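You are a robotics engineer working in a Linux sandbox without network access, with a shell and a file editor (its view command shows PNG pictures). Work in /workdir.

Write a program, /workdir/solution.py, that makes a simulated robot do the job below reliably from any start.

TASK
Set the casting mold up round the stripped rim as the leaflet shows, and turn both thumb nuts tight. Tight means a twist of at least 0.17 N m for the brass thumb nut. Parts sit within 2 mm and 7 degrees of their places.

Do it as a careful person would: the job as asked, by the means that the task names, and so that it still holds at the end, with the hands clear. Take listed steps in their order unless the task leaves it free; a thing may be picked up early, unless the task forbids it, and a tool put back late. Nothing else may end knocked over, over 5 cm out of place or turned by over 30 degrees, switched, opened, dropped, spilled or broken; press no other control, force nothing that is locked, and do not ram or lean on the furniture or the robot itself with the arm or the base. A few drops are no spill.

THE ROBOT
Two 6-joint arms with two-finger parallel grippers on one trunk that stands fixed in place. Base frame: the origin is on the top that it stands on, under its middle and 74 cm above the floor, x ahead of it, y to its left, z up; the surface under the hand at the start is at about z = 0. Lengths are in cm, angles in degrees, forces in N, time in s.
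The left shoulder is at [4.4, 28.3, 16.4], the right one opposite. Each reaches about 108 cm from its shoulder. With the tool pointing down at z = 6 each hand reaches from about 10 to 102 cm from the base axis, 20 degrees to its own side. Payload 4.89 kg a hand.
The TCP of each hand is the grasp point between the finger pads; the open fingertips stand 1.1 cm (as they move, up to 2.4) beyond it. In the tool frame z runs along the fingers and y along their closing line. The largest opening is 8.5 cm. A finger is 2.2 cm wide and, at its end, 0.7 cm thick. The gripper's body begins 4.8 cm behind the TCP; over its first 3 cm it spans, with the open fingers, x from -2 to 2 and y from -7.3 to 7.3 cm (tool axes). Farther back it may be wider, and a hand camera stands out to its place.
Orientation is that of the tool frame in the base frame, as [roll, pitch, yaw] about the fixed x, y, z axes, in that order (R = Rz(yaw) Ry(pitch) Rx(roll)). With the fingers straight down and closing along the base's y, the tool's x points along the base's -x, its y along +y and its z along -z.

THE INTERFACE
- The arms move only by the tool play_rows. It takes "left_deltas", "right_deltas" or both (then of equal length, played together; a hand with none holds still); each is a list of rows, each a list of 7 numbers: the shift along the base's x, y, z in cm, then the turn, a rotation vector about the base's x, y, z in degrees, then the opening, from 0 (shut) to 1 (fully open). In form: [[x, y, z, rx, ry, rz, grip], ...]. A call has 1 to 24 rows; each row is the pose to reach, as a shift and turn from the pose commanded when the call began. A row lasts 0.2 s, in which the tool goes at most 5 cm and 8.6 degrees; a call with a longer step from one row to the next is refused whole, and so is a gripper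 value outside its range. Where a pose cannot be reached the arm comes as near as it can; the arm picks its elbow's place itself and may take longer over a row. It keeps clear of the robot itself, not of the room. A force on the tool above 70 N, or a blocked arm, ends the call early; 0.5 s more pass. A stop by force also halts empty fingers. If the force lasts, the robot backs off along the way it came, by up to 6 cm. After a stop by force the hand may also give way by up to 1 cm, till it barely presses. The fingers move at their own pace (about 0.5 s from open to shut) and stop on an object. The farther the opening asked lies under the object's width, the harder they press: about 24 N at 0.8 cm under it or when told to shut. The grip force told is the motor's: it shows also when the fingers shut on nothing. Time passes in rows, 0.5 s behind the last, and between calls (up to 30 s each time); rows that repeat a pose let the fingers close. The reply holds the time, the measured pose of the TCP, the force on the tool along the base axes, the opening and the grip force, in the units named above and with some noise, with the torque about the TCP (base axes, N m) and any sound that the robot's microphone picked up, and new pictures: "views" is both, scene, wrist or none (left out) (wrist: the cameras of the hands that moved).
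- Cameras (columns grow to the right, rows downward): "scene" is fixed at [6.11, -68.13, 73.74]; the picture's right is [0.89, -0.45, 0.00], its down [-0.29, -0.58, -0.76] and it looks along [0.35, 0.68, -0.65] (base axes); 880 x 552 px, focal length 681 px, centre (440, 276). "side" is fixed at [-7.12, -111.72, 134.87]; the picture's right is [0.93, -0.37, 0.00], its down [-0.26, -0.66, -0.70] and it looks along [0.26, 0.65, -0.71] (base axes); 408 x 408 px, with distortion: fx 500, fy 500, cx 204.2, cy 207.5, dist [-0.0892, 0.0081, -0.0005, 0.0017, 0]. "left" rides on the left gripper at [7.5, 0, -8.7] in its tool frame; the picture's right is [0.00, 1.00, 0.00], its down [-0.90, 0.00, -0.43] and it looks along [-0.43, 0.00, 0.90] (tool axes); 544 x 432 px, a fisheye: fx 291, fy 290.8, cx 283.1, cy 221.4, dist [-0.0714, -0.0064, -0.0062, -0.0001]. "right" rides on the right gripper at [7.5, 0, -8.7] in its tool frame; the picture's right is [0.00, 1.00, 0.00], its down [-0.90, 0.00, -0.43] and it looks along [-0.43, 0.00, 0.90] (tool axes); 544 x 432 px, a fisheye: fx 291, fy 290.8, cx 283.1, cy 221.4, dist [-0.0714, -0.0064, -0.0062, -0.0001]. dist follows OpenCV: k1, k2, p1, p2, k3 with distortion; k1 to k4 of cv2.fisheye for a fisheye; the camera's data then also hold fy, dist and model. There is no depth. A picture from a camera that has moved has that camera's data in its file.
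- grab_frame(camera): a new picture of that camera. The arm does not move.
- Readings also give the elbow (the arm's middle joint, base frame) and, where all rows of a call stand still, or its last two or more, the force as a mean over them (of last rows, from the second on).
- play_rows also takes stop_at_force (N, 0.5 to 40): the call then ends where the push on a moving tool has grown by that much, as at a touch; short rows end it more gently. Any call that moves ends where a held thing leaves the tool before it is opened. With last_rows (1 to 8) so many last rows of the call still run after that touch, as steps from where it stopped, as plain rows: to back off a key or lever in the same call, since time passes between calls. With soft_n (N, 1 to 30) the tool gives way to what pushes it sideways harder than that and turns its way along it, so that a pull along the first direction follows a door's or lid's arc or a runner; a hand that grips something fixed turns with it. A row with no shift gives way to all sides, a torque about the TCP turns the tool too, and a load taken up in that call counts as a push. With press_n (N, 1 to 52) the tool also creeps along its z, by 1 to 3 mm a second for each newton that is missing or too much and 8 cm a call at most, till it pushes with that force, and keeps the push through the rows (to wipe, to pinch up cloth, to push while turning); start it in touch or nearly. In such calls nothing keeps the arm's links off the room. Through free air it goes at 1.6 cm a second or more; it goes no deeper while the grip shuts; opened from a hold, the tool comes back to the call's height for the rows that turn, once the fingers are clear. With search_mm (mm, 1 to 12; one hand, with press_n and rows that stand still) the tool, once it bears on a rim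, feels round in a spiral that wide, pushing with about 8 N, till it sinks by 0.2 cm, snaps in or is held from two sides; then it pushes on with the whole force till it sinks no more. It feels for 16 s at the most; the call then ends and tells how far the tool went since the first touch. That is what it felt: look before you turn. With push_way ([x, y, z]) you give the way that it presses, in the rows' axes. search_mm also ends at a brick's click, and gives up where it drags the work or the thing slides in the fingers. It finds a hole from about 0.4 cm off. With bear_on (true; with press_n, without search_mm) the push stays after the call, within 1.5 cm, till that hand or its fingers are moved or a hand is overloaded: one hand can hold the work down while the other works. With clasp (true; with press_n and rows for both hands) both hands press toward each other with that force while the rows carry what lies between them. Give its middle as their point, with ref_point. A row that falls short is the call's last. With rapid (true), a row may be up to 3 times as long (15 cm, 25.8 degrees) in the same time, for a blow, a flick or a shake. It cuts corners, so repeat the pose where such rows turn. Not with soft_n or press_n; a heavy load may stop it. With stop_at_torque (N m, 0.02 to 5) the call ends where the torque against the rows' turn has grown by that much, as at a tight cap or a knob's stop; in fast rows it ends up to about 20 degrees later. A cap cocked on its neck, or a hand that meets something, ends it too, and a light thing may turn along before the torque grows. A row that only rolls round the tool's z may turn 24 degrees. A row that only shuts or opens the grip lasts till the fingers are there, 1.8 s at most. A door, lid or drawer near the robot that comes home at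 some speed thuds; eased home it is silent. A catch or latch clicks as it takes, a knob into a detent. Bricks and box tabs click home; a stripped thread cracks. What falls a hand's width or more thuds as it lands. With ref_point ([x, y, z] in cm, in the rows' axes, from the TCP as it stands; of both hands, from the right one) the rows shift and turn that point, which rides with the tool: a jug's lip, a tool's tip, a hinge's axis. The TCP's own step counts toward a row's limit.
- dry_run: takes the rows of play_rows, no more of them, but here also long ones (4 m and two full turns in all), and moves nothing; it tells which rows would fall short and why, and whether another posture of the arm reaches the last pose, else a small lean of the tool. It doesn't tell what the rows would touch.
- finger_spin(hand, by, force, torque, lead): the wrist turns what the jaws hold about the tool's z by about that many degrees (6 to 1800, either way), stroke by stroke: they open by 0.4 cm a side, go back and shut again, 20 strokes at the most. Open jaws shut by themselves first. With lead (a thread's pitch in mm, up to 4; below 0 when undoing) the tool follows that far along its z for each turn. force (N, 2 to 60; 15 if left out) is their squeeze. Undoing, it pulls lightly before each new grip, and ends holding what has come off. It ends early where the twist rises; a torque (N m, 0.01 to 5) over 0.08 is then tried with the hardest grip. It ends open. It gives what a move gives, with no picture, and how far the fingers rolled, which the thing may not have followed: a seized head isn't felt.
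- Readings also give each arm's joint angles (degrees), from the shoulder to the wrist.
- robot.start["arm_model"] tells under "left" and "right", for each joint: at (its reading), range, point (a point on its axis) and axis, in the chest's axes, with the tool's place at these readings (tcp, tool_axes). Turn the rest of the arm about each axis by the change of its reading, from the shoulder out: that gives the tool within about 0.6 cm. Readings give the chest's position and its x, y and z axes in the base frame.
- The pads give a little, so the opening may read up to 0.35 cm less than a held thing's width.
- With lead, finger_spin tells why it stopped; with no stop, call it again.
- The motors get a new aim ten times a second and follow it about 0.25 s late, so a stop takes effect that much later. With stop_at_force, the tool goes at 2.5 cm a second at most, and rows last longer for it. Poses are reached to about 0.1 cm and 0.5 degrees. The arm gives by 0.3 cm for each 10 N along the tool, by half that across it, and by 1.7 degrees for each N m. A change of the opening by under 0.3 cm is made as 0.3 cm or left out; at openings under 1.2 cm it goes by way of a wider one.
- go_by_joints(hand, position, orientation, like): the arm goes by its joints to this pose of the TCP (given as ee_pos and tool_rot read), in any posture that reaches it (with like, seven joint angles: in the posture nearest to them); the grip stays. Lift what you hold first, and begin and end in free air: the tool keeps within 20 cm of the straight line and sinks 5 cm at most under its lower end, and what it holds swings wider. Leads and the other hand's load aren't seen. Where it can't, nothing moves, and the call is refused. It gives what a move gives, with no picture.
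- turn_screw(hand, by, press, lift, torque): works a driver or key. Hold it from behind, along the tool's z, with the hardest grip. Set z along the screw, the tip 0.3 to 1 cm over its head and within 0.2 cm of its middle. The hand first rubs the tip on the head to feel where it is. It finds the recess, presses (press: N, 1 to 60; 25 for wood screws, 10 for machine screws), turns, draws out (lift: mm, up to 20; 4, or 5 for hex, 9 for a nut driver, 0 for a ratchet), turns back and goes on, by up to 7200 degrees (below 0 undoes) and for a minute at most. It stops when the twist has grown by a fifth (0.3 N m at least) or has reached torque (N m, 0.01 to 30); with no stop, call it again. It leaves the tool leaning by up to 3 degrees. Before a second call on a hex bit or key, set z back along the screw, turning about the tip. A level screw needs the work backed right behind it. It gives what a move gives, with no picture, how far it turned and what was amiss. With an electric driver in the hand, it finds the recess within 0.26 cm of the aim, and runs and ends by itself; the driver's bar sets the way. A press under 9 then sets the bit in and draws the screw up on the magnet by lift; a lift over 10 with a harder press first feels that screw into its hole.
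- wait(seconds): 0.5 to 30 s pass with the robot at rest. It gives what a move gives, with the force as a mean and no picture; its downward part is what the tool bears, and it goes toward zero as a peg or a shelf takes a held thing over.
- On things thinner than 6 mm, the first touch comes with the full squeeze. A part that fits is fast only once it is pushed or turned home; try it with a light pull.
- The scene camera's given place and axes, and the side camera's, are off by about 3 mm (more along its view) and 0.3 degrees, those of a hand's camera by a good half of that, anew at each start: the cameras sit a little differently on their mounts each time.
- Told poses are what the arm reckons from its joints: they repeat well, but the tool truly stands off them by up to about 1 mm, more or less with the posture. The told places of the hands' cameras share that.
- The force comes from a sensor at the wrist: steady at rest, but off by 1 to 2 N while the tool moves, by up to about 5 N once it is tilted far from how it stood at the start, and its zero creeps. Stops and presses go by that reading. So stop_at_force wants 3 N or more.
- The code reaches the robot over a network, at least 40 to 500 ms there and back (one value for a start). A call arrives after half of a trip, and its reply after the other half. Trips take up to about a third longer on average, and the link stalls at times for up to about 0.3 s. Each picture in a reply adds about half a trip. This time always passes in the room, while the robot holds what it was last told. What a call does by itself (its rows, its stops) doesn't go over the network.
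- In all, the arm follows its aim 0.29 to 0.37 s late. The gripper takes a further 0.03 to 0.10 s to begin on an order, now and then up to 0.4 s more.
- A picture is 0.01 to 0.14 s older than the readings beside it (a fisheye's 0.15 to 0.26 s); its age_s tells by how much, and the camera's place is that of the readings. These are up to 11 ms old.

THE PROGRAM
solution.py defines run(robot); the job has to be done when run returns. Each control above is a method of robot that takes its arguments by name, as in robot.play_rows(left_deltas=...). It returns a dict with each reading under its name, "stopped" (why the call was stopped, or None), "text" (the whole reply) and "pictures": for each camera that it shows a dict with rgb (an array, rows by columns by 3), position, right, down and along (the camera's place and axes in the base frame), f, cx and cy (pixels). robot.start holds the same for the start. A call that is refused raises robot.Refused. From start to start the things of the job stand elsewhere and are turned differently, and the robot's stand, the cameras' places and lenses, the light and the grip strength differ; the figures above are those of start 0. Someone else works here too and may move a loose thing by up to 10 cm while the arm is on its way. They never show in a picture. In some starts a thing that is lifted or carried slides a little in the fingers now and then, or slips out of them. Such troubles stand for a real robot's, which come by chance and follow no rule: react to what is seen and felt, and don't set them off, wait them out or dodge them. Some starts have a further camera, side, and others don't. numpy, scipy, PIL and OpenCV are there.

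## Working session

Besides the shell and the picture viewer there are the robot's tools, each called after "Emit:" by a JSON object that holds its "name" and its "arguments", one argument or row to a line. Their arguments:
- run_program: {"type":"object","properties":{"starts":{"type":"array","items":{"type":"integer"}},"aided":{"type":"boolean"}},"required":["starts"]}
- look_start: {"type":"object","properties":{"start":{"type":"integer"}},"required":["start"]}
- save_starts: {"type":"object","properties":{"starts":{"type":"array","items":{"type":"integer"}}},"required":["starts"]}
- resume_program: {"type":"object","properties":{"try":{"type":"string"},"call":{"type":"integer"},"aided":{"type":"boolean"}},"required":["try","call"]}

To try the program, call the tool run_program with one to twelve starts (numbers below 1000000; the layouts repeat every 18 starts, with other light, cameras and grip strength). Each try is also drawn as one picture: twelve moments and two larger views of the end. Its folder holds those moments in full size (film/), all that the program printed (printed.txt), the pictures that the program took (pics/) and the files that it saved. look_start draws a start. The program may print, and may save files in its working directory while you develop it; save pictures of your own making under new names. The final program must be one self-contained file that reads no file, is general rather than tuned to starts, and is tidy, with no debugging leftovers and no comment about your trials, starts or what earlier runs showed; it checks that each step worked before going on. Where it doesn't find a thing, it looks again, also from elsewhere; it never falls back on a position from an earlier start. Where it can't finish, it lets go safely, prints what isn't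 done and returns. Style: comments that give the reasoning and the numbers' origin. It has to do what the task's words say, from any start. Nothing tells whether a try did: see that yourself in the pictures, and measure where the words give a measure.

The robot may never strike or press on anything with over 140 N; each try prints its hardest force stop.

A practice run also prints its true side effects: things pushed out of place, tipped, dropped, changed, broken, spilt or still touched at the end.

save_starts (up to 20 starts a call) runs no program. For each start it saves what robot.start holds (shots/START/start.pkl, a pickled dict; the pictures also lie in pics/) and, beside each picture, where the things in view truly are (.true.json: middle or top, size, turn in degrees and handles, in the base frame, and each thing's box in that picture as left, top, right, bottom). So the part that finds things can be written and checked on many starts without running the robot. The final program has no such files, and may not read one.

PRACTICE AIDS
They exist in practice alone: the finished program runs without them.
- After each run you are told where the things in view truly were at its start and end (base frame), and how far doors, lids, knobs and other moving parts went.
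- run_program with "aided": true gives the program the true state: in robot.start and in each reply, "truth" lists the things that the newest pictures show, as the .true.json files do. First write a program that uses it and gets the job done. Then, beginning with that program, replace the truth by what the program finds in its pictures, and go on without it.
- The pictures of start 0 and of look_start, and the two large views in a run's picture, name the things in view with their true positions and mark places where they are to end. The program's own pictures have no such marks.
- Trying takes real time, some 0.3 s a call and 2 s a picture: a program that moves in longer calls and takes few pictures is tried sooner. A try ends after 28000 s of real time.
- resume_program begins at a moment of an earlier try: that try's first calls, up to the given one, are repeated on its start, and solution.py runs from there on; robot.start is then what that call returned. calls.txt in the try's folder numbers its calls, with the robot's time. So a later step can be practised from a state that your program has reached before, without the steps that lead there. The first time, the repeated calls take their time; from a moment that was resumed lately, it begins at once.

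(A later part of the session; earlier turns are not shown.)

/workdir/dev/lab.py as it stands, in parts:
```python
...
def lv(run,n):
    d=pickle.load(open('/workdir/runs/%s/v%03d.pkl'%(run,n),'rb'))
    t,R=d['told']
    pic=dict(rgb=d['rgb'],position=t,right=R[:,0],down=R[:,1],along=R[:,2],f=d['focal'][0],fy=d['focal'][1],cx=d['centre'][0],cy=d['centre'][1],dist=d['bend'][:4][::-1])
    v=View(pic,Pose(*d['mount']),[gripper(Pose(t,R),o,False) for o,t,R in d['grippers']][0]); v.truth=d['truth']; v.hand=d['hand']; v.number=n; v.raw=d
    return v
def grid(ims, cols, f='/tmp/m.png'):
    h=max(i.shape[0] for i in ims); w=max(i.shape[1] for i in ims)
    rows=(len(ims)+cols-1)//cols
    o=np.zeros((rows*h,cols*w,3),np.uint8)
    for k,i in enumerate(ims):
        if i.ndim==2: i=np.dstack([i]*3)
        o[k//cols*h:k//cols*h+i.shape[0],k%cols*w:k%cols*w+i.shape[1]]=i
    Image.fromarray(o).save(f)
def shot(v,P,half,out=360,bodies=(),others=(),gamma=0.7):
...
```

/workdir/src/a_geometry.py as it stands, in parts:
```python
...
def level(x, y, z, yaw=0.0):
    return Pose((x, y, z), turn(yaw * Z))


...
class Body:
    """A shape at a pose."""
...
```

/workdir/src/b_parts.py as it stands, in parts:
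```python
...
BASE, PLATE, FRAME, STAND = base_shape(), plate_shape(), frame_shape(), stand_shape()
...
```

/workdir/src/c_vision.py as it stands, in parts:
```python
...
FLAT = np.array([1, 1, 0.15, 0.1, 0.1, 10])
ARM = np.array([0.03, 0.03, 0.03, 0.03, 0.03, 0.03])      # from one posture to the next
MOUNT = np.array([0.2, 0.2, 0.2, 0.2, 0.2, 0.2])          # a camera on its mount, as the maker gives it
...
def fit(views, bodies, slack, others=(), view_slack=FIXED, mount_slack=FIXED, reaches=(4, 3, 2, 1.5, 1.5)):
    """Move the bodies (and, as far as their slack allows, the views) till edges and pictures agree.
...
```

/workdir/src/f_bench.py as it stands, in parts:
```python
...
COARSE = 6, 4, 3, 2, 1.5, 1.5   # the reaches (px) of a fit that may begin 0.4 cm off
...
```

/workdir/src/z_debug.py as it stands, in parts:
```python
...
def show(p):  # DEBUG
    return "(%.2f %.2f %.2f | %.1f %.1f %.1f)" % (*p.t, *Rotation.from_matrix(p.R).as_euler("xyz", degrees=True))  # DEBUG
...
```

View /workdir/runs/015_start0/film.png

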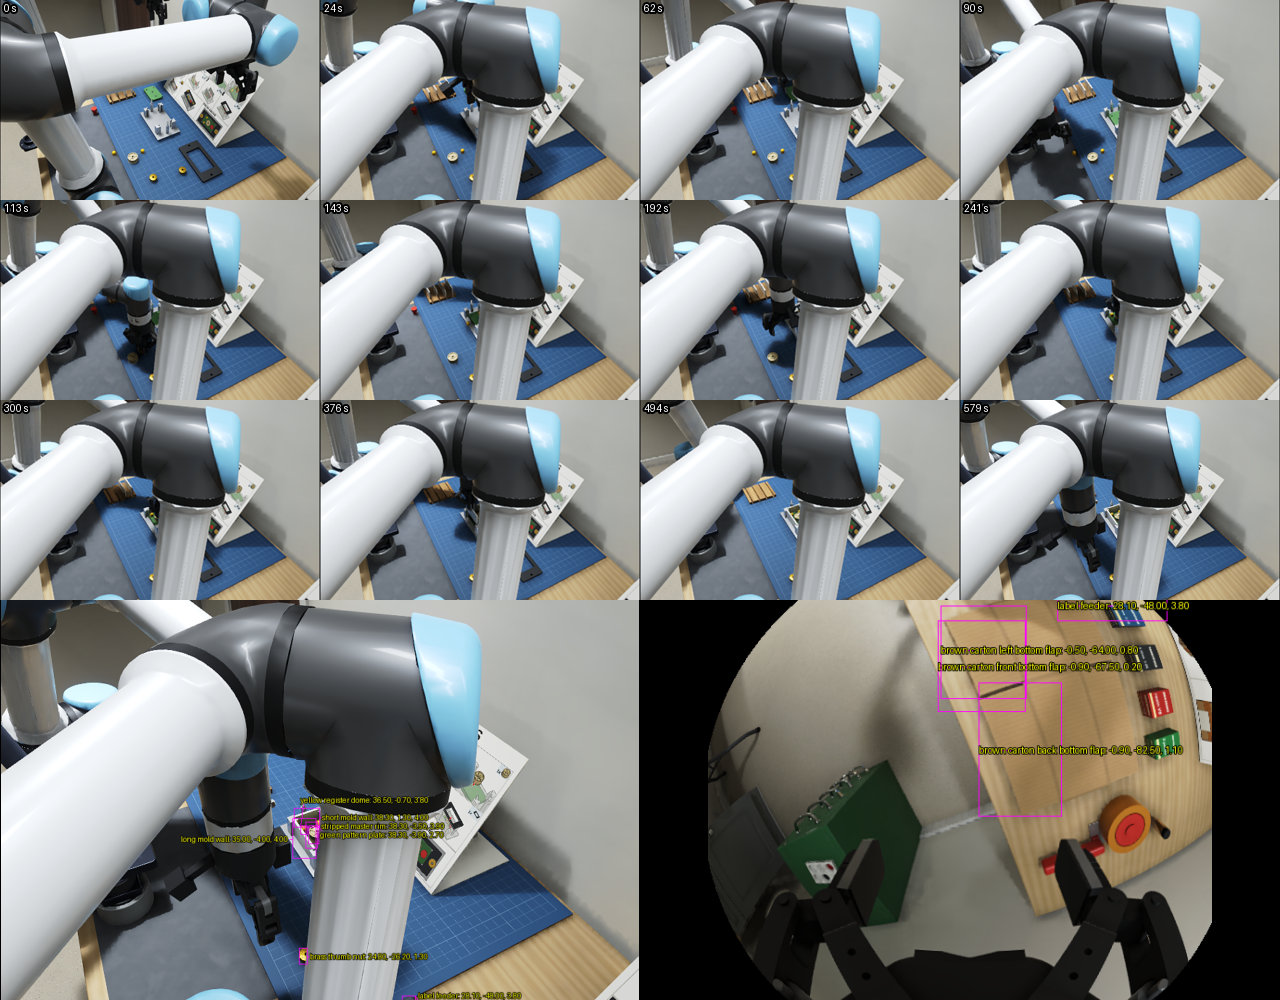

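```bash
cd /workdir && grep -n -B4 -A2 "left the tool" runs/015_start*/trace.txt | cut -c1-420; sed -n 1,20p runs/015_start0/printed.txt | cut -c1-200
```

```text
runs/015_start0/trace.txt-29-29 89.8 left play_rows {'left_deltas': 7, 'views': 'wrist'} (9.53 -11.21 10.97 | -179.9 0.1 74.8) 8.53 [-0.1 -0.3 -0.3] []
runs/015_start0/trace.txt-30-30 92.8 left play_rows {'left_deltas': 6} (16.61 -9.75 4.53 | -179.9 0.1 90.0) 2.39 [-0.7 -0.4  0.1] []
runs/015_start0/trace.txt-31-31 94.8 left play_rows {'left_deltas': 6, 'stop_at_force': 4} (16.62 -9.80 3.12 | -179.9 0.1 89.9) 2.39 [0.  0.1 0.3] []
runs/015_start0/trace.txt-32-32 96.3 left play_rows {'left_deltas': 2} (16.62 -9.80 3.12 | -179.9 0.1 89.9) 1.36 [0.  0.1 0.6] []
runs/015_start0/trace.txt:33:33 99.3 left play_rows {'left_deltas': 14, 'views': 'wrist'} (40.05 -0.78 10.69 | 180.0 0.1 59.9) 0.59 [-0.5 -0.6 -0.3] ['stopped in row 10 (left hand): the held thing left the tool; the commanded pose is now the measured one']
runs/015_start0/trace.txt-34-34 100.6 left play_rows {'left_deltas': 2} (40.04 -0.79 14.97 | 180.0 0.2 60.0) 0.59 [-0.4 -0.1 -0.4] []
runs/015_start0/trace.txt-35-35 103.8 left play_rows {'left_deltas': 11, 'views': 'wrist'} (28.64 -21.14 10.98 | 179.9 -0.1 45.1) 8.53 [-0.1 -0.3  0.3] []
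--
runs/015_start0/trace.txt-162-162 446.4 left play_rows {'left_deltas': 7, 'views': 'wrist'} (48.97 -29.47 10.96 | 179.8 -0.3 91.6) 8.49 [-0.7 -0.1  0.1] []
runs/015_start0/trace.txt-163-163 449.3 left play_rows {'left_deltas': 6} (42.72 -26.91 3.11 | 179.9 -0.2 89.6) 8.49 [-0.4 -0.5 -0.4] []
runs/015_start0/trace.txt-164-164 451.3 left play_rows {'left_deltas': 6, 'stop_at_force': 4} (42.72 -26.91 1.98 | 179.9 -0.2 89.6) 8.49 [-0.4  0.   0.2] []
runs/015_start0/trace.txt-165-165 452.8 left play_rows {'left_deltas': 2} (42.72 -26.92 2.02 | 179.9 -0.2 89.6) 8.21 [-0.2  0.8  1.4] []
runs/015_start0/trace.txt:166:166 455.8 left play_rows {'left_deltas': 15, 'views': 'wrist'} (38.21 -3.83 11.24 | -179.9 -0.6 89.6) 7.04 [-0.4 -0.1  0.3] ['stopped in row 12 (left hand): the held thing left the tool; the commanded pose is now the measured one']
runs/015_start0/trace.txt-167-167 456.9 left play_rows {'left_deltas': 1} (38.22 -3.81 15.01 | -179.9 -0.6 89.6) 7.35 [-0.1 -0.3 -0.4] []
runs/015_start0/trace.txt-168-168 458.5 left play_rows {'left_deltas': 4} (38.21 -3.83 29.01 | -179.9 -0.6 89.6) 8.53 [-0.7  0.1 -0.3] []
--
runs/015_start5/trace.txt-20-20 71.4 left play_rows {'left_deltas': 9, 'stop_at_force': 4} (43.06 20.97 2.74 | -180.0 0.1 -178.1) 6.93 [-0.5 -0.3  0. ] []
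runs/015_start5/trace.txt-21-21 73.0 left play_rows {'left_deltas': 2} (43.06 20.97 2.75 | -179.9 0.1 -178.1) 5.91 [-0.8 -0.6  0.7] []
runs/015_start5/trace.txt-22-22 78.2 left play_rows {'left_deltas': 21, 'views': 'wrist'} (38.27 -4.08 8.97 | -179.7 0.1 -90.2) 5.91 [-0.1  0.2 -0.7] []
runs/015_start5/trace.txt-23-23 81.2 left play_rows {'left_deltas': 22, 'stop_at_force': 4} (38.37 -4.11 7.93 | -179.7 0.2 -90.2) 5.91 [-0.3  0.7  0.3] ["stopped in row 10 (left hand): the force on the tool changed by as much as was asked; the commanded pose now lies on the row's line, as far along as the tool got"]
runs/015_start5/trace.txt:24:24 83.1 left play_rows {'left_deltas': 3, 'press_n': 8, 'search_mm': 3} (38.38 -4.09 7.40 | -180.0 0.2 -90.1) 5.05 [0.3 0.1 0.4] ['the left tool went since the first touch: [0.01, 0.0, -0.47]', 'stopped in row 3 (left hand): the held thing left the tool; the commanded pose is now the measured one']
runs/015_start5/trace.txt-25-25 84.2 left play_rows {'left_deltas': 1} (38.35 -4.07 8.96 | -180.0 0.2 -90.1) 5.05 [-0.6  0.  -0.5] []
runs/015_start5/trace.txt-26-26 86.0 left play_rows {'left_deltas': 4, 'views': 'wrist'} (38.35 -4.07 8.95 | -180.0 0.2 -90.1) 5.05 [-0.5 -0.2 -0.5] []
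== looking over the table task 0 clock 7.4 view 0 cpu 0
mount left (-0.14 0.04 0.06 | -0.2 0.1 -0.0) (38.27 -3.99 0.58 | -0.0 0.0 -90.1) 0.79
slot -5.1 long wall 0.82
slot -1.7 long wall 0.91
slot 1.7 short wall 0.77
slot 5.1 short wall 0.73
bench base (38.17 -4.05 0.66 | -0.0 0.0 -90.0) stand (30.21 22.39 0.63 | 0.0 -0.1 89.9) leaflet (51.40 -4.00 0.60 | 0.0 0.0 0.0) board x 17.4
   PLATE 44.2 14.4; FRAME 42.4 -26.8; CONE 16.2 15.0; RIM 21.8 -15.6; NUT 34.8 -28.2; NUT 24.8 -26.2; DOME 16.6 -10.0; DOME 26.2 -14.4; LONG_WALL 35.3 22.4; LONG_WALL 31.9 22.2; SHORT_WALL 28.5 22.3; 
== placing the plate task 1 clock 45.8 view 12 cpu 11
  locate 13 plate (44.26 14.48 0.52 | -0.1 -0.1 90.0) [0.6]
  pins [0.05 0.65]
  grip left (44.29 14.47 2.74 | -179.7 0.1 90.0) 5.92 [-0.9 -0.4  0.5]
  in hand 15 (-0.02 0.01 0.09 | -0.0 -0.5 0.1) [-0.03  0.01  0.09] [0.54 0.54 0.16]
  measure 15 (38.28 -4.00 0.62 | 0.0 -0.1 -90.0) [0.8]
  down [-0.    0.06  0.12] above -0.12 (38.33 -3.99 3.98 | 180.0 -0.2 90.0)
  measure 16 (38.26 -3.98 0.60 | -0.0 0.0 -90.1) [0.85]
  seated 16 (-0.03 0.05 -0.05 | 0.4 -0.2 -0.0) [-0.04  0.05 -0.05] [0.74 0.35]
== placing the dome task 2 clock 84.8 view 17 cpu 13
  locate 18 dome (16.59 -9.85 -0.06 | -4.3 0.9 -0.0) [0.79, 0.36, 0.41, 0.37, 0.22, 0.45, 0.45, 0.43, 0.41, 0.34, 0.34, 0.34, 0.38]
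  grip left (16.62 -9.80 3.12 | -179.9 0.1 89.9) 1.36 [0.  0.1 0.6]
```

```bash
cd /workdir && cat > dev/l20.py <<'EOF'
from lab import *
run='015_start0'
ims=[]
for n in (83,84,85,88,90,91):
    v=lv(run,n)
    ims.append(shot(v,(41,-4,5),130,420))
    print(n,[ (t['name'],t['centre'],t.get('size'),{k:t[k] for k in t if k not in ('name','centre','size','box')}) for t in v.truth if 'frame' in t['name']])
grid(ims,3)
EOF
cd dev && python3 l20.py
```

```text
83 [('black clamp frame', [44.7, -4.5, 3.9], [16.0, 8.2, 0.8], {'yaw': -90.0, 'tilt': 48, 'foot_top_z': [0.6, 7.2]})]
84 [('black clamp frame', [44.7, -4.5, 3.9], [16.0, 8.2, 0.8], {'yaw': -90.0, 'tilt': 48, 'foot_top_z': [0.6, 7.2]})]
85 [('black clamp frame', [44.7, -4.5, 3.9], [16.0, 8.2, 0.8], {'yaw': -90.0, 'tilt': 48, 'foot_top_z': [0.6, 7.2]})]
88 [('black clamp frame', [44.7, -4.5, 3.9], [16.0, 8.2, 0.8], {'yaw': -90.0, 'tilt': 48, 'foot_top_z': [0.6, 7.2]})]
90 [('black clamp frame', [44.7, -4.5, 3.9], [16.0, 8.2, 0.8], {'yaw': -90.0, 'tilt': 48, 'foot_top_z': [0.6, 7.2]})]
91 [('black clamp frame', [44.7, -4.5, 3.9], [16.0, 8.2, 0.8], {'yaw': -90.0, 'tilt': 48, 'foot_top_z': [0.6, 7.2]})]
```

View /tmp/m.png

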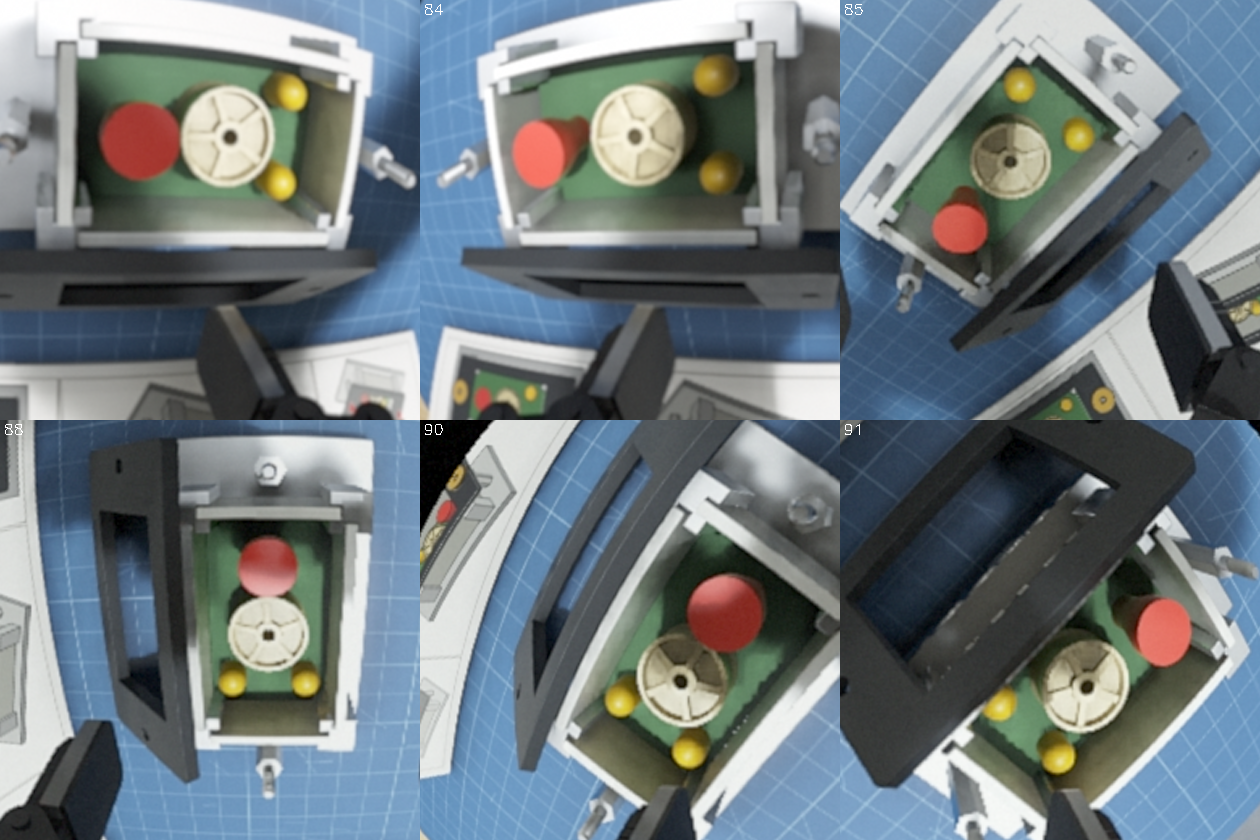

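```bash
cd /workdir && sed -n '141,152p' runs/015_start0/trace.txt | cut -c1-330; echo; for s in 3 5 6; do echo "--- $s"; cut -c1-200 runs/015_start$s/printed.txt | grep -v "^slot" | awk '/task 10/{exit} {print}' | grep -v "measure" | head -$([ $s = 5 ] && echo 24 || echo 62); done
```

```text
141 396.3 left play_rows {'left_deltas': 22, 'stop_at_force': 4} (34.94 -4.12 8.21 | -179.9 -2.2 89.8) 0.47 [-0.5  0.5  0.6] ["stopped in row 22 (left hand): the force on the tool changed by as much as was asked; the commanded pose now lies on the row's line, as far along as the tool got"]
142 402.6 left play_rows {'left_deltas': 3, 'press_n': 8, 'search_mm': 3} (34.87 -3.98 8.12 | 179.3 -2.0 90.1) 0.53 [ 0.9 -1.3  0.6] ['the left tool went since the first touch: [-0.08, 0.1, -0.04]', 'stopped in row 3 (left hand): it sank and bears again, or is held from two sides; the commanded pose is now the measured one']
143 403.8 left play_rows {'left_deltas': 2} (34.88 -3.99 12.55 | 179.3 -1.9 90.2) 0.47 [-0.1 -0.4 -0.6] []
144 406.6 left play_rows {'left_deltas': 8} (24.93 -4.18 7.84 | 179.8 -2.1 90.2) 0.47 [-0.3 -0.3  0. ] []
145 408.9 left play_rows {'left_deltas': 18, 'stop_at_force': 4} (24.94 -4.17 6.93 | 179.8 -2.1 90.2) 0.47 [-0.4  0.4  0.9] ["stopped in row 8 (left hand): the force on the tool changed by as much as was asked; the commanded pose now lies on the row's line, as far along as the tool got"]
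146 410.3 left play_rows {'left_deltas': 2} (24.94 -4.17 6.93 | 179.8 -2.1 90.2) 1.27 [-0.4  0.4  0.6] []
147 411.5 left play_rows {'left_deltas': 2} (24.94 -4.18 13.33 | 179.8 -2.1 90.2) 1.27 [-0.2 -0.1 -0.4] []
148 412.6 left play_rows {'left_deltas': 1} (24.93 -4.20 14.97 | 179.8 -2.1 90.2) 1.27 [-0.4  0.4 -0.1] []
149 414.8 left play_rows {'left_deltas': 7, 'views': 'wrist'} (18.50 -7.01 11.99 | -179.8 0.0 90.3) 8.53 [ 0.1 -0.4 -0.1] []
150 417.1 left play_rows {'left_deltas': 7, 'views': 'wrist'} (31.53 -6.98 11.97 | -179.8 0.0 90.3) 8.53 [-0.7 -0.4  0.3] []
151 419.3 left play_rows {'left_deltas': 5} (24.92 -4.07 7.92 | -179.8 0.1 90.3) 1.52 [-0.3 -0.2 -0.1] []
152 421.7 left play_rows {'left_deltas': 8, 'stop_at_force': 4} (24.95 -4.08 6.08 | -179.8 0.1 90.3) 1.52 [-0.6 -0.3 -0.1] []

--- 3
== looking over the table task 0 clock 8.4 view 0 cpu 0
mount left (0.03 0.00 0.14 | -0.2 0.1 0.1) (38.35 -9.01 0.64 | 0.0 -0.0 -90.1) 0.86
bench base (38.33 -9.06 0.68 | -0.0 -0.0 -90.1) stand (30.39 17.46 0.62 | -0.0 -0.0 89.8) leaflet (51.60 -8.60 0.60 | 0.0 0.0 0.0) board x 17.6
   PLATE 44.4 9.4; FRAME 32.8 -34.4; CONE 27.2 -8.6; RIM 16.6 18.4; NUT 27.2 -23.0; NUT 20.6 -9.0; DOME 16.2 -0.2; DOME 35.4 7.4; LONG_WALL 35.5 17.4; LONG_WALL 32.1 17.4; SHORT_WALL 28.7 17.4; SHORT_
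== placing the plate task 1 clock 45.4 view 12 cpu 11
  locate 13 plate (44.36 9.48 0.58 | -0.1 -0.1 89.9) [0.64]
  pins [0.1  0.68]
  grip left (44.33 9.49 2.79 | -180.0 0.1 89.6) 5.93 [-0.6  0.1  0.9]
  in hand 15 (0.01 0.03 -0.03 | -0.0 -0.1 -0.0) [ 0.    0.03 -0.03] [0.62 0.62 0.14]
  down [ 0.04  0.01 -3.91] above 3.91 (38.34 -8.95 7.95 | -179.9 0.0 89.6)
  seated 16 (0.05 0.02 -0.03 | 0.2 -0.3 -0.3) [ 0.04  0.02 -0.03] [0.78 0.64]
== placing the dome task 2 clock 83.7 view 17 cpu 12
  locate 18 dome (16.08 0.19 -0.00 | -0.9 0.9 -0.0) [0.86, 0.42, 0.33, 0.43, 0.32, 0.39, 0.32, 0.3, 0.38, 0.45, 0.44, 0.38, 0.39]
  grip left (16.04 0.25 2.73 | 179.9 0.0 0.1) 1.37 [-0.2 -0.3  0.5]
  in hand 20 (-0.00 0.00 -0.00 | 0.0 0.0 0.0) [0. 0. 0.] [0.4  0.32 0.24]
  down [ 0.03 -0.07 -0.04] above 0.04 (40.14 -5.89 5.79 | 180.0 0.0 59.6)
  seated 21 (0.02 -0.00 -0.08 | 0.2 -0.4 -0.0) [ 0.01 -0.   -0.08] [0.87 0.87]
== placing the dome task 3 clock 111.3 view 22 cpu 14
  locate 23 dome (35.51 7.45 0.56 | -1.7 2.8 -0.1) [0.84, 0.33, 0.35, 0.36, 0.39, 0.36, 0.39, 0.44, 0.52, 0.44, 0.36, 0.43, 0.43]
  grip left (35.62 7.35 3.33 | -179.9 -0.1 74.7) 1.37 [0.2 0.1 0.6]
  in hand 25 (-0.02 -0.00 -0.17 | 0.0 -0.0 0.0) [-0.02 -0.   -0.17] [0.54 0.37 0.39]
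  down [-0.04  0.02 -0.49] above 0.49 (36.61 -6.04 6.15 | 179.8 0.1 89.7)
  seated 26 (0.00 -0.03 -0.07 | -0.8 0.0 -0.0) [ 0.   -0.02 -0.07] [0.88 0.88]
== placing the rim task 4 clock 142.4 view 27 cpu 15
mount right (0.14 -0.09 -0.27 | -0.0 -0.2 0.0) (38.34 -8.98 0.64 | 0.0 -0.1 -90.4) 0.79
  locate 33 rim (17.12 17.74 0.34 | -3.5 -13.6 0.4) [0.65]
  grip right (16.46 17.95 2.92 | 170.4 -10.1 31.0) 3.51 [-0.1 -0.9 -0.8]
  in hand 35 (-0.04 0.01 -0.11 | 0.0 2.7 0.0) [ 0.04  0.01 -0.11] [0.68 0.46 0.39]
  down [-0.01 -0.01  0.01] above -0.01 (38.29 -8.52 5.56 | -179.8 2.5 -90.7)
  seated 36 (-0.02 0.02 0.04 | 0.3 0.8 0.0) [-0.    0.01  0.04] [0.85 0.84]
== placing the cone task 5 clock 208.7 view 37 cpu 17
  locate 38 cone (27.21 -8.38 0.68 | -0.0 -0.1 0.0) [0.78, 0.41, 0.32, 0.35, 0.34, 0.35, 0.3, 0.33, 0.29, 0.36, 0.32, 0.37, 0.37]
  grip right (27.13 -8.30 4.60 | -179.9 0.2 -104.8) 2.36 [-0.1 -0.8 -0.4]
  in hand 40 (-0.04 0.00 -0.01 | -0.0 0.7 -0.0) [-0.01  0.   -0.01] [0.62 0.41 0.29]
  down [-0.07  0.01  0.04] above -0.04 (38.21 -11.97 6.97 | -179.7 0.9 -90.1)
  seated 41 (-0.09 -0.03 -0.01 | 0.0 -0.4 -0.0) [-0.1  -0.03 -0.01] [0.68 0.71]
== placing the short wall task 6 clock 233.9 view 42 cpu 19
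  locate 43 short wall (28.81 17.37 1.15 | -1.9 1.5 90.2) [0.8]
  grip right (28.61 17.47 6.48 | 179.7 0.0 -0.3) 5.68 [-0.1 -0.9 -0.3]
  in hand 45 (-0.00 -0.05 0.04 | 0.0 -1.7 0.0) [-0.1  -0.05  0.04] [0.61 0.31 0.45]
  down [ 0.03  0.01 -0.58] above -0.11 (38.27 -3.61 7.80 | 179.9 -1.3 -90.3)
  seated 46 (-0.02 -0.01 0.02 | -0.0 0.1 0.1) [-0.02 -0.01  0.02] [0.85 0.83]
== placing the short wall task 7 clock 265.9 view 47 cpu 20
  locate 48 short wall (25.18 17.54 1.07 | 0.9 -0.7 89.7) [0.85]
  grip right (25.20 17.47 6.37 | 180.0 -0.1 -0.6) 5.68 [-0.2 -1.  -0.8]
  in hand 50 (0.01 0.07 0.08 | -0.0 -0.7 -0.1) [-0.03  0.07  0.09] [0.8  0.51 0.48]
  down [ 0.03 -0.01 -0.58] above -0.12 (38.29 -14.33 7.79 | 179.9 -0.6 89.3)
  seated 51 (-0.03 0.00 0.03 | -0.1 -0.2 -0.3) [-0.04  0.01  0.03] [0.86 0.83]
== placing the long wall task 8 clock 302.7 view 52 cpu 21
  locate 53 long wall (35.44 17.48 1.01 | 0.6 0.2 89.6) [0.91]
  grip right (35.46 17.47 6.58 | -179.9 0.0 89.7) 0.47 [ 0.  -1.2 -0.3]
  in hand 55 (0.02 0.03 -0.04 | 0.1 -0.2 0.3) [ 0.01  0.03 -0.04] [0.88 0.87 0.78]
  down [-0.02 -0.01 -0.04] above 0.04 (41.61 -9.07 7.40 | -179.9 0.0 89.7)
  seated 56 (-0.09 -0.04 0.01 | -0.3 -0.1 -0.3) [-0.09 -0.03  0.01] [0.94 0.94]
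== placing the long wall task 9 clock 332.6 view 57 cpu 21
  locate 58 long wall (32.19 17.49 1.05 | -1.4 0.1 89.5) [0.94]
  grip right (32.11 17.53 6.60 | 179.9 -0.2 89.9) 0.51 [-0.4 -0.7  0. ]
  in hand 60 (0.01 0.10 -0.02 | 0.2 0.0 0.5) [ 0.01  0.08 -0.02] [0.74 0.73 0.6 ]
  down [-0.03 -0.   -0.03] above 0.03 (34.98 -9.02 7.40 | 179.4 -0.2 90.4)
  seated 61 (-0.09 0.06 0.00 | 0.7 -0.0 0.4) [-0.09  0.03  0.  ] [0.93 0.93]
--- 5
== looking over the table task 0 clock 8.6 view 0 cpu 0
mount left (0.12 -0.03 -0.34 | -0.2 0.0 -0.1) (38.35 -4.00 0.55 | 0.0 -0.0 -90.1) 0.85
bench base (38.31 -4.06 0.55 | 0.0 -0.1 -90.0) stand (30.35 22.48 0.47 | 0.1 -0.0 90.0) leaflet (51.40 -4.40 0.60 | 0.0 0.0 0.0) board x 17.8
   PLATE 43.0 20.8; FRAME 38.6 -27.8; CONE 16.4 20.8; RIM 29.8 -5.6; NUT 29.6 -21.6; NUT 18.0 -7.2; DOME 24.6 -21.6; DOME 14.8 0.6; LONG_WALL 35.5 22.5; LONG_WALL 32.0 22.5; SHORT_WALL 28.6 22.5; SHOR
== placing the plate task 1 clock 49.2 view 12 cpu 11
  locate 13 plate (43.10 20.95 0.45 | 0.3 0.1 1.9) [0.63]
  pins [0.14 0.63]
  grip left (43.06 20.97 2.75 | -179.9 0.1 -178.1) 5.91 [-0.8 -0.6  0.7]
  in hand 15 (-0.05 0.00 0.02 | 0.0 0.1 0.2) [-0.05  0.    0.02] [0.67 0.6  0.31]
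  down [-0.   -0.03 -3.97] above 3.97 (38.37 -4.11 7.93 | -179.7 0.2 -90.2)
placing the plate: it slipped out of the fingers
== placing the plate task 1 clock 86.0 view 16 cpu 12
bench base (38.31 -4.06 0.56 | 0.0 -0.1 -90.0) stand (30.34 22.46 0.48 | 0.0 -0.0 89.9) leaflet (51.40 -4.40 0.60 | 0.0 0.0 0.0) board x 17.8
   PLATE 38.6 -3.8; FRAME 38.6 -27.8; CONE 16.4 20.8; RIM 29.8 -5.6; NUT 29.6 -21.6; NUT 18.0 -7.2; DOME 24.6 -21.6; DOME 14.8 0.6; LONG_WALL 35.4 22.5; LONG_WALL 32.0 22.4; SHORT_WALL 28.6 22.5; SHOR
  locate 24 plate (38.40 -4.06 1.70 | -0.4 0.1 89.7) [0.56]
  pins [0.06 0.6 ]
  grip left (38.35 -4.08 3.95 | 179.9 -0.2 -90.2) 5.91 [0.2 0.3 0.7]
  in hand 26 (-0.05 0.03 0.02 | 0.0 0.1 0.0) [-0.05  0.03  0.02] [0.72 0.45 0.23]
  down [ 0.02 -0.03  0.02] above -0.02 (38.38 -4.09 3.95 | 179.9 -0.2 -90.2)
  seated 27 (0.06 0.05 -0.05 | 0.3 -0.1 -0.2) [ 0.05  0.05 -0.05] [0.77 0.51]
== placing the dome task 2 clock 146.9 view 28 cpu 19
  locate 29 dome (24.63 -21.70 0.54 | 2.1 0.0 0.0) [0.92, 0.46, 0.4, 0.43, 0.42, 0.44, 0.44, 0.47, 0.4, 0.41, 0.44, 0.42, 0.29]
  grip left (24.58 -21.69 3.31 | -180.0 0.0 -104.9) 1.35 [0.2 0.3 0.3]
  in hand 31 (-0.01 0.01 -0.07 | -0.0 -0.2 0.0) [-0.01  0.01 -0.07] [0.48 0.31 0.47]
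--- 6
== looking over the table task 0 clock 8.5 view 0 cpu 0
mount left (0.06 -0.03 0.45 | 0.0 0.1 0.2) (38.28 -4.09 -0.11 | 0.1 -0.1 -90.3) 0.8
bench base (38.23 -4.14 -0.04 | 0.0 -0.1 -90.3) stand (30.33 22.38 -0.09 | 0.0 -0.0 89.8) leaflet (51.00 -4.20 0.60 | 0.0 0.0 0.0) board x 17.8
   PLATE 44.0 24.6; FRAME 19.4 -27.0; CONE 35.4 -26.4; RIM 41.4 -19.0; NUT 42.4 -27.6; NUT 18.4 -15.0; DOME 36.0 -19.2; DOME 31.0 5.6; LONG_WALL 35.5 22.4; LONG_WALL 32.0 22.3; SHORT_WALL 28.7 22.3; S
== placing the plate task 1 clock 45.6 view 12 cpu 11
  locate 13 plate (44.38 25.41 -0.18 | -0.1 0.0 117.2) [0.83]
  pins [0.63 0.26]
mount right (-0.07 -0.06 0.03 | 0.1 -0.1 0.1) (38.32 -3.99 0.59 | 0.0 -0.0 -90.2) 0.83
placing the plate: the hand can't get at it
== placing the plate task 1 clock 92.0 view 19 cpu 12
  locate 20 plate (44.40 25.43 0.58 | -0.2 0.1 117.2) [0.76]
  pins [0.57 0.13]
  grip right (44.40 25.44 2.81 | 180.0 0.1 -62.9) 5.92 [-0.4 -0.2  0.7]
  in hand 22 (0.03 0.02 -0.01 | 0.0 -0.2 0.0) [ 0.02  0.02 -0.01] [0.67 0.6  0.26]
  down [-0.01  0.05  0.03] above -0.03 (38.37 -4.02 4.01 | 179.9 0.1 89.9)
  seated 23 (-0.02 0.06 -0.02 | 0.3 -0.3 0.1) [-0.03  0.05 -0.02] [0.81 0.53]
== placing the dome task 2 clock 129.0 view 24 cpu 13
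  locate 25 dome (36.21 -19.19 0.57 | -1.3 2.4 -0.0) [0.87, 0.48, 0.56, 0.37, 0.44, 0.4, 0.41, 0.45, 0.48, 0.44, 0.37, 0.39, 0.45]
  grip right (36.19 -19.13 3.25 | -179.9 -0.3 90.1) 1.36 [-0.7 -0.1  0.3]
  in hand 27 (-0.01 0.01 -0.06 | -0.0 -0.1 -0.0) [-0.01  0.01 -0.06] [0.67 0.5  0.46]
  down [-0.04  0.07  0.06] above -0.06 (40.12 -0.78 5.58 | -179.8 -0.4 -120.0)
  seated 28 (-0.01 0.02 -0.06 | 0.3 -0.5 -0.0) [-0.01  0.01 -0.06] [0.88 0.88]
== placing the dome task 3 clock 159.8 view 29 cpu 15
  locate 30 dome (31.10 6.22 0.52 | 0.5 2.0 0.0) [0.85, 0.45, 0.38, 0.51, 0.36, 0.44, 0.44, 0.43, 0.42, 0.39, 0.3, 0.53, 0.48]
  grip right (31.17 6.22 3.30 | 179.8 0.2 -60.1) 1.4 [-0.6  0.1  0. ]
  in hand 32 (-0.02 0.02 -0.06 | -0.0 -0.3 0.0) [-0.03  0.02 -0.06] [0.61 0.4  0.46]
  down [-0.01  0.    0.06] above -0.06 (36.62 -0.76 5.62 | 179.8 0.1 -60.1)
  seated 33 (-0.02 0.03 -0.08 | 0.3 -0.7 -0.0) [-0.03  0.02 -0.08] [0.91 0.91]
== placing the rim task 4 clock 186.8 view 34 cpu 17
  locate 35 rim (41.62 -18.80 0.73 | 0.5 0.1 -0.0) [0.95]
  grip right (41.65 -18.79 3.33 | -179.9 0.1 -90.3) 3.44 [-0.6 -0.4  0.3]
  in hand 37 (-0.01 -0.04 -0.05 | -0.0 0.0 -0.0) [-0.01 -0.04 -0.05] [0.77 0.35 0.35]
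  down [ 0.03 -0.01 -0.06] above 0.06 (38.36 -3.55 5.70 | -179.9 0.1 -90.3)
  seated 38 (-0.03 -0.02 0.04 | -0.3 0.6 -0.0) [-0.02 -0.01  0.04] [0.93 0.93]
== placing the cone task 5 clock 213.3 view 39 cpu 18
  locate 40 cone (35.60 -26.42 0.77 | -0.0 0.1 0.0) [0.8, 0.31, 0.32, 0.28, 0.32, 0.38, 0.31, 0.29, 0.32, 0.34, 0.4, 0.3, 0.36]
  grip right (35.66 -26.41 4.62 | -179.9 -0.1 -120.0) 2.36 [-0.5 -0.4 -0.3]
  in hand 42 (-0.02 0.01 -0.05 | -0.0 0.5 -0.0) [-0.    0.02 -0.05] [0.62 0.47 0.35]
  down [-0.03  0.02 -0.06] above 0.06 (38.39 -7.01 7.01 | -179.9 0.2 -89.8)
  seated 43 (-0.14 0.01 -0.00 | 0.0 -0.6 0.0) [-0.15  0.01 -0.  ] [0.79 0.78]
== placing the short wall task 6 clock 241.1 view 44 cpu 20
  locate 45 short wall (28.64 22.48 0.98 | -0.5 0.2 89.7) [0.86]
  grip right (28.65 22.46 6.23 | -179.8 0.3 -0.6) 5.68 [-0.6 -0.3 -0.2]
  in hand 47 (-0.05 -0.05 0.45 | -0.0 0.1 0.1) [-0.04 -0.05  0.45] [0.7  0.75 0.73]
  down [-0.01 -0.05 -0.39] above -0.31 (38.34 1.20 7.92 | 180.0 0.9 -90.0)
  seated 48 (-0.05 0.17 0.23 | 3.2 -0.6 -0.1) [-0.07  0.05  0.23] [0.77 0.8 ]
== placing the short wall task 7 clock 273.1 view 49 cpu 21
  locate 50 short wall (25.21 22.46 0.75 | -0.8 -2.8 89.1) [0.64]
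  grip right (25.22 22.50 6.06 | 180.0 0.4 -0.2) 5.68 [-0.6 -0.4  0.5]
  in hand 52 (0.00 0.05 -0.17 | 0.0 -0.8 -0.1) [-0.04  0.05 -0.17] [0.85 0.53 0.53]
  down [-0.02  0.02 -0.85] above 0.15 (38.31 -9.28 7.76 | -179.9 0.1 89.7)
  seated 53 (0.03 0.04 -0.01 | 0.2 -0.4 0.6) [ 0.02  0.03 -0.01] [0.88 0.83]
== placing the long wall task 8 clock 309.5 view 54 cpu 21
  locate 55 long wall (35.63 22.52 -0.16 | -2.5 0.2 89.9) [0.66]
  grip right (35.63 22.57 5.45 | 180.0 0.1 89.1) 0.48 [-0.2 -0.3 -0.3]
  in hand 57 (0.02 0.06 0.49 | -0.0 -0.2 -0.1) [0.01 0.07 0.49] [0.64 0.7  0.71]
  down [0.01 0.04 0.27] above -0.27 (41.60 -3.97 7.60 | 179.8 0.1 89.6)
  seated 58 (-0.01 -0.01 0.00 | -0.3 -0.0 0.1) [-0.01  0.    0.  ] [0.95 0.82]
== placing the long wall task 9 clock 339.8 view 59 cpu 22
  locate 60 long wall (32.23 22.48 0.45 | -2.3 0.1 89.3) [0.77]
  grip right (32.26 22.48 6.01 | 179.9 0.1 88.4) 0.52 [-1.3 -0.3  0.3]
  in hand 62 (-0.10 0.09 -0.21 | 0.4 0.4 0.1) [-0.07  0.07 -0.21] [0.89 0.8  0.72]
```

```bash
cd /workdir && sed -n '130,140p' runs/015_start0/trace.txt | cut -c1-300; echo; sed -n '142,152p' runs/015_start6/trace.txt | cut -c1-500; echo; sed -n '214,219p' runs/015_start0/trace.txt | cut -c1-500; grep -h "search_mm" runs/015_start*/trace.txt | cut -c1-260
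```

```text
130 356.2 left play_rows {'left_deltas': 8, 'stop_at_force': 4} (31.98 22.53 6.54 | 179.8 0.2 89.7) 1.52 [-0.7 -0.3  0.2] []
131 357.6 left play_rows {'left_deltas': 2} (31.98 22.52 6.54 | -179.7 0.0 89.7) 0.47 [-0.7 -0.2  0.2] []
132 361.5 left play_rows {'left_deltas': 15, 'views': 'wrist'} (34.93 -3.94 12.38 | 180.0 0.0 89.7) 0.47 [-0.2 -0.2 -0.4] []
133 366.9 left play_rows {'left_deltas': 22, 'stop_at_force': 4} (34.98 -4.02 8.02 | 179.8 -0.4 89.7) 0.47 [-0.3  0.3  0.4] ["stopped in row 22 (left hand): the force on the tool changed by as much as was asked; the commanded pose now lies on the row's line, as far along as the tool got"]
134 373.1 left play_rows {'left_deltas': 3, 'press_n': 8, 'search_mm': 3} (34.89 -3.92 7.94 | 179.3 -0.3 90.0) 0.47 [ 0.8 -1.1  0.6] ['the left tool went since the first touch: [-0.08, 0.07, -0.03]', 'stopped in row 3 (left hand): it sank and bears again, or is held from two sides; the commanded pos
135 374.4 left play_rows {'left_deltas': 2} (34.86 -3.91 12.41 | 179.3 -0.3 90.1) 0.47 [ 0.   0.  -0.3] []
136 376.0 left play_rows {'left_deltas': 4, 'views': 'wrist'} (34.95 -4.02 12.43 | -179.9 -0.7 90.1) 0.47 [-0.7 -0.3 -0.4] []
137 381.4 left play_rows {'left_deltas': 22, 'stop_at_force': 4} (34.95 -4.03 8.25 | 179.9 -1.1 90.1) 0.47 [-0.4 -0.5  0.1] ["stopped in row 22 (left hand): the force on the tool changed by as much as was asked; the commanded pose now lies on the row's line, as far along as the tool got"]
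138 388.0 left play_rows {'left_deltas': 3, 'press_n': 8, 'search_mm': 3} (34.90 -4.04 8.17 | 179.4 -1.4 89.8) 0.53 [1.1 0.2 0.8] ['the left tool went since the first touch: [-0.1, 0.0, -0.05]', 'stopped in row 3 (left hand): it sank and bears again, or is held from two sides; the commanded pose is 
139 389.2 left play_rows {'left_deltas': 2} (34.89 -4.04 12.45 | 179.4 -1.4 89.8) 0.47 [-0.4  0.4 -0.4] []
140 390.9 left play_rows {'left_deltas': 4, 'views': 'wrist'} (34.90 -4.04 12.44 | 179.9 -1.6 89.8) 0.47 [-0.3  0.  -0.4] []

142 397.0 left play_rows {'left_deltas': 1} (27.01 -25.36 33.95 | 179.6 -0.1 97.0) 8.52 [0.6 0.4 0.5] []
143 398.0 left play_rows {'left_deltas': 12, 'views': 'wrist'} (27.01 -25.36 33.95 | 179.6 -0.1 97.0) 8.52 [0.8 0.5 0.4] ['left hand out of reach, approached as far as the arm can: row 1 (row 1: the arm would meet the other arm; short by 2.3 cm and 3.0 degrees)']
144 399.0 left play_rows {'left_deltas': 1} (27.01 -25.36 33.95 | 179.6 -0.1 97.0) 8.52 [0.6 0.6 0.3] []
145 400.0 left play_rows {'left_deltas': 12, 'views': 'wrist'} (27.01 -25.36 33.95 | 179.6 -0.1 97.0) 8.52 [0.6 0.4 0.3] ['left hand out of reach, approached as far as the arm can: row 1 (row 1: the arm would meet the other arm; short by 2.3 cm and 3.0 degrees)']
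146 401.0 left play_rows {'left_deltas': 1} (27.01 -25.35 33.95 | 179.6 -0.1 97.0) 8.52 [0.5 0.6 0.5] []

134 373.1 left play_rows {'left_deltas': 3, 'press_n': 8, 'search_mm': 3} (34.89 -3.92 7.94 | 179.3 -0.3 90.0) 0.47 [ 0.8 -1.1  0.6] ['the left tool went since the first touch: [-0.08, 0.07, -0.03]', 'stopped in row 3 (left hand): it sank and bears again, or i
138 388.0 left play_rows {'left_deltas': 3, 'press_n': 8, 'search_mm': 3} (34.90 -4.04 8.17 | 179.4 -1.4 89.8) 0.53 [1.1 0.2 0.8] ['the left tool went since the first touch: [-0.1, 0.0, -0.05]', 'stopped in row 3 (left hand): it sank and bears again, or is hel
142 402.6 left play_rows {'left_deltas': 3, 'press_n': 8, 'search_mm': 3} (34.87 -3.98 8.12 | 179.3 -2.0 90.1) 0.53 [ 0.9 -1.3  0.6] ['the left tool went since the first touch: [-0.08, 0.1, -0.04]', 'stopped in row 3 (left hand): it sank and bears again, or is
23 77.1 left play_rows {'left_deltas': 3, 'press_n': 8, 'search_mm': 3} (38.34 -9.08 3.96 | 180.0 0.5 89.7) 5.93 [-0.8  1.5  2.1] ['the left tool went since the first touch: [-0.01, -0.11, -3.96]', 'stopped in row 3 (left hand): it sank and bears again, or is 
46 135.7 left play_rows {'left_deltas': 3, 'press_n': 8, 'search_mm': 3} (36.42 -5.79 5.53 | 179.9 -0.3 89.8) 1.37 [ 0.5 -0.1  0.9] ['the left tool went since the first touch: [-0.2, 0.25, -0.62]', 'stopped in row 3 (left hand): it sank and bears again, or is 
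170 616.2 right play_rows {'right_deltas': 3, 'press_n': 8, 'search_mm': 3} (38.30 -16.00 10.43 | 180.0 -0.2 90.8) 2.49 [-0.2 -0.5  0.2] ['the right tool went since the first touch: [-0.04, -0.04, -0.5]', 'stopped in row 3 (right hand): it sank and bears again
24 83.1 left play_rows {'left_deltas': 3, 'press_n': 8, 'search_mm': 3} (38.38 -4.09 7.40 | -180.0 0.2 -90.1) 5.05 [0.3 0.1 0.4] ['the left tool went since the first touch: [0.01, 0.0, -0.47]', 'stopped in row 3 (left hand): the held thing left the tool; the c
129 365.5 right play_rows {'right_deltas': 3, 'press_n': 8, 'search_mm': 3} (35.02 -4.00 6.80 | 179.6 0.1 89.9) 0.48 [-0.2  0.   0.7] ['the right tool went since the first touch: [-0.03, -0.08, -3.92]', 'stopped in row 3 (right hand): it sank and bears again, 
```

```bash
cd /workdir && cat > dev/l21.py <<'EOF'
from lab import *
run='015_start6'
vs=[lv(run,n) for n in range(8,13)]
print([ (t['name'],t['centre']) for t in vs[0].truth if 'base' in t['name']])
for v in vs: print(show(v.told), v.focal, v.centre)
base=Body(BASE,level(38.3,-4,0.6,-90))
ims=[shot(v,base.middle,130,420,[base]) for v in vs]
for z0 in (0.6,0.3,0.0):
  for slack in (FLAT,np.array([1,1,0.03,0.1,0.1,10])):
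    for v in vs: v.pose=v.told
    b=Body(BASE,level(38.3,-4,z0,-90))
    s,m=fit(vs,[b],[slack],(),ARM,MOUNT,(7,5,*COARSE[1:]))
    print(z0,slack[2],show(m),show(b.pose),s)
grid(ims,3)
EOF
cd dev && python3 l21.py
```

```text
[('mold base', [38.3, -4.0, 4.4])]
(33.03 -10.27 23.84 | 154.4 0.0 140.0) [291.  290.8] [283.1 221.4]
(30.44 -2.97 23.86 | 154.4 0.1 79.9) [291.  290.8] [283.1 221.4]
(38.10 -5.87 25.26 | 179.5 -0.0 -0.2) [291.  290.8] [283.1 221.4]
(38.12 3.56 23.85 | 154.4 -0.1 -0.2) [291.  290.8] [283.1 221.4]
(46.37 5.57 21.11 | 139.4 0.1 -40.1) [291.  290.8] [283.1 221.4]
0.6 0.15 (0.04 0.34 -0.14 | 0.1 0.2 0.1) (38.32 -4.03 0.58 | 0.0 0.0 -90.0) [np.float64(0.8655429243433947)]
0.6 0.03 (0.04 0.35 -0.15 | 0.1 0.2 0.1) (38.33 -4.03 0.60 | 0.0 0.0 -90.0) [np.float64(0.866326930615445)]
0.3 0.15 (0.04 0.32 -0.10 | 0.1 0.2 0.1) (38.32 -4.02 0.53 | 0.0 0.0 -90.0) [np.float64(0.8647589180713445)]
0.3 0.03 (0.04 0.24 0.06 | 0.1 0.2 0.1) (38.32 -4.02 0.35 | 0.1 0.0 -90.0) [np.float64(0.8644200626959248)]
0.0 0.15 (0.04 0.30 -0.06 | 0.1 0.2 0.1) (38.32 -4.02 0.48 | 0.0 0.0 -90.0) [np.float64(0.8659349274794198)]
0.0 0.03 (0.03 0.14 0.28 | 0.0 0.2 0.1) (38.31 -4.01 0.10 | 0.1 0.0 -90.1) [np.float64(0.8598277212216131)]
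```

View /tmp/m.png

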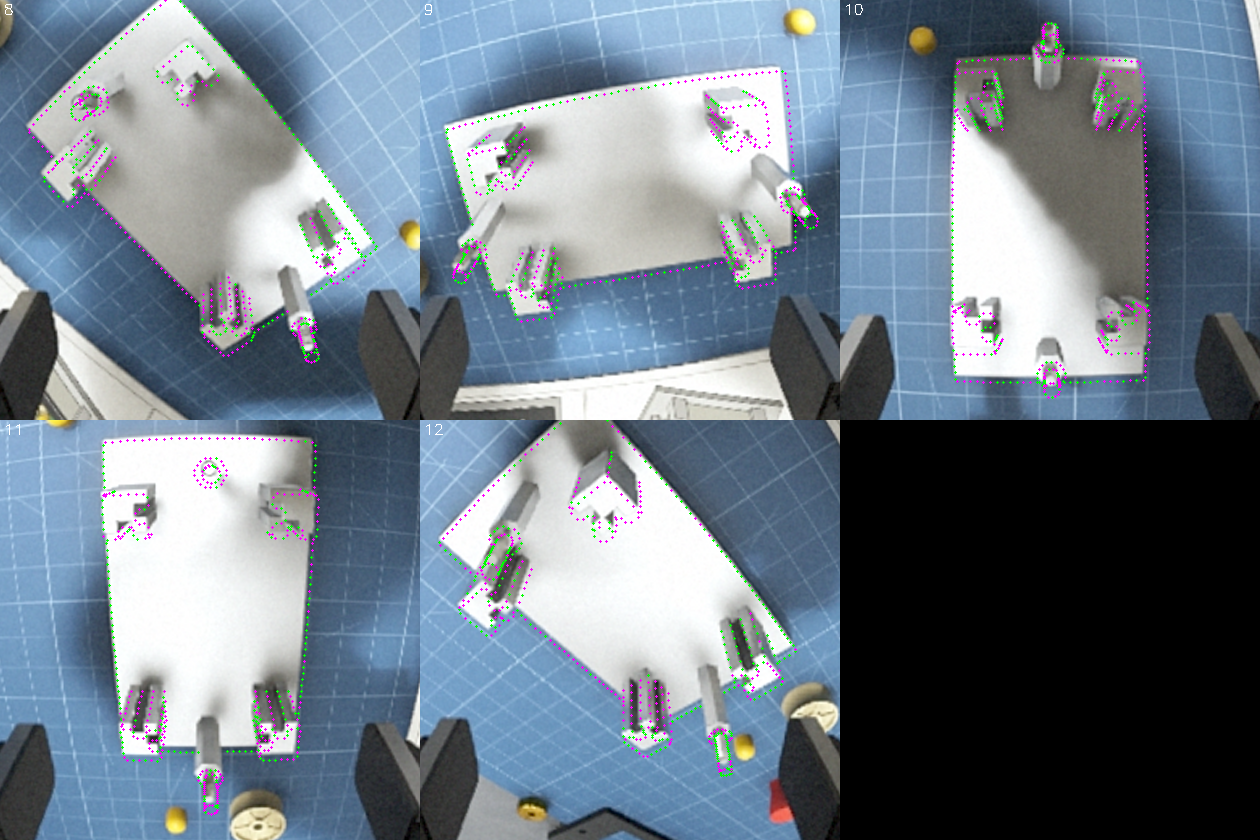

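```bash
cd /workdir && cat > dev/l22.py <<'EOF'
from lab import *
run='015_start0'
ims=[]
for n in (61,66,67,68,71,72):
    v=lv(run,n)
    print(n,show(v.own_hand.pose),[ (t['centre'],{k:t[k] for k in t if k not in ('name','centre','size','box')}) for t in v.truth if 'long' in t['name']])
    ims.append(v.image.astype(np.uint8))
grid(ims,3)
EOF
cd dev && python3 l22.py
```

```text
61 (41.54 -3.96 12.35 | 179.9 -0.1 89.7) [([32.0, 22.5, 3.2], {'yaw': -90.0, 'tilt': 0, 'foot_top_z': [1.0, 5.4]}), ([41.6, -4.0, 9.1], {'yaw': -90.0, 'tilt': 0, 'foot_top_z': [6.9, 11.3]})]
66 (34.93 -3.94 12.38 | 180.0 0.0 89.7) [([35.0, -4.0, 8.4], {'yaw': -90.0, 'tilt': 0, 'foot_top_z': [6.2, 10.6]}), ([41.6, -4.0, 4.0], {'yaw': -90.0, 'tilt': 0, 'foot_top_z': [1.8, 6.2]})]
67 (34.95 -4.02 12.43 | -179.9 -0.7 90.1) [([35.0, -4.0, 8.5], {'yaw': -90.0, 'tilt': 0, 'foot_top_z': [6.2, 10.7]}), ([41.6, -4.0, 4.0], {'yaw': -90.0, 'tilt': 0, 'foot_top_z': [1.8, 6.2]})]
68 (34.90 -4.04 12.44 | 179.9 -1.6 89.8) [([35.0, -4.0, 8.3], {'yaw': -90.0, 'tilt': 0, 'foot_top_z': [6.1, 10.5]}), ([41.6, -4.0, 4.0], {'yaw': -90.0, 'tilt': 0, 'foot_top_z': [1.8, 6.2]})]
71 (34.95 -3.92 12.37 | -179.8 0.1 90.3) [([35.0, -4.0, 9.1], {'yaw': -90.0, 'tilt': 0, 'foot_top_z': [6.9, 11.3]}), ([41.6, -4.0, 4.0], {'yaw': -90.0, 'tilt': 0, 'foot_top_z': [1.8, 6.2]})]
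72 (28.47 -6.97 13.19 | 179.9 -0.3 90.3) [([35.0, -4.0, 4.0], {'yaw': -90.0, 'tilt': 0, 'foot_top_z': [1.8, 6.2]}), ([41.6, -4.0, 4.0], {'yaw': -90.0, 'tilt': 0, 'foot_top_z': [1.8, 6.2]})]
```

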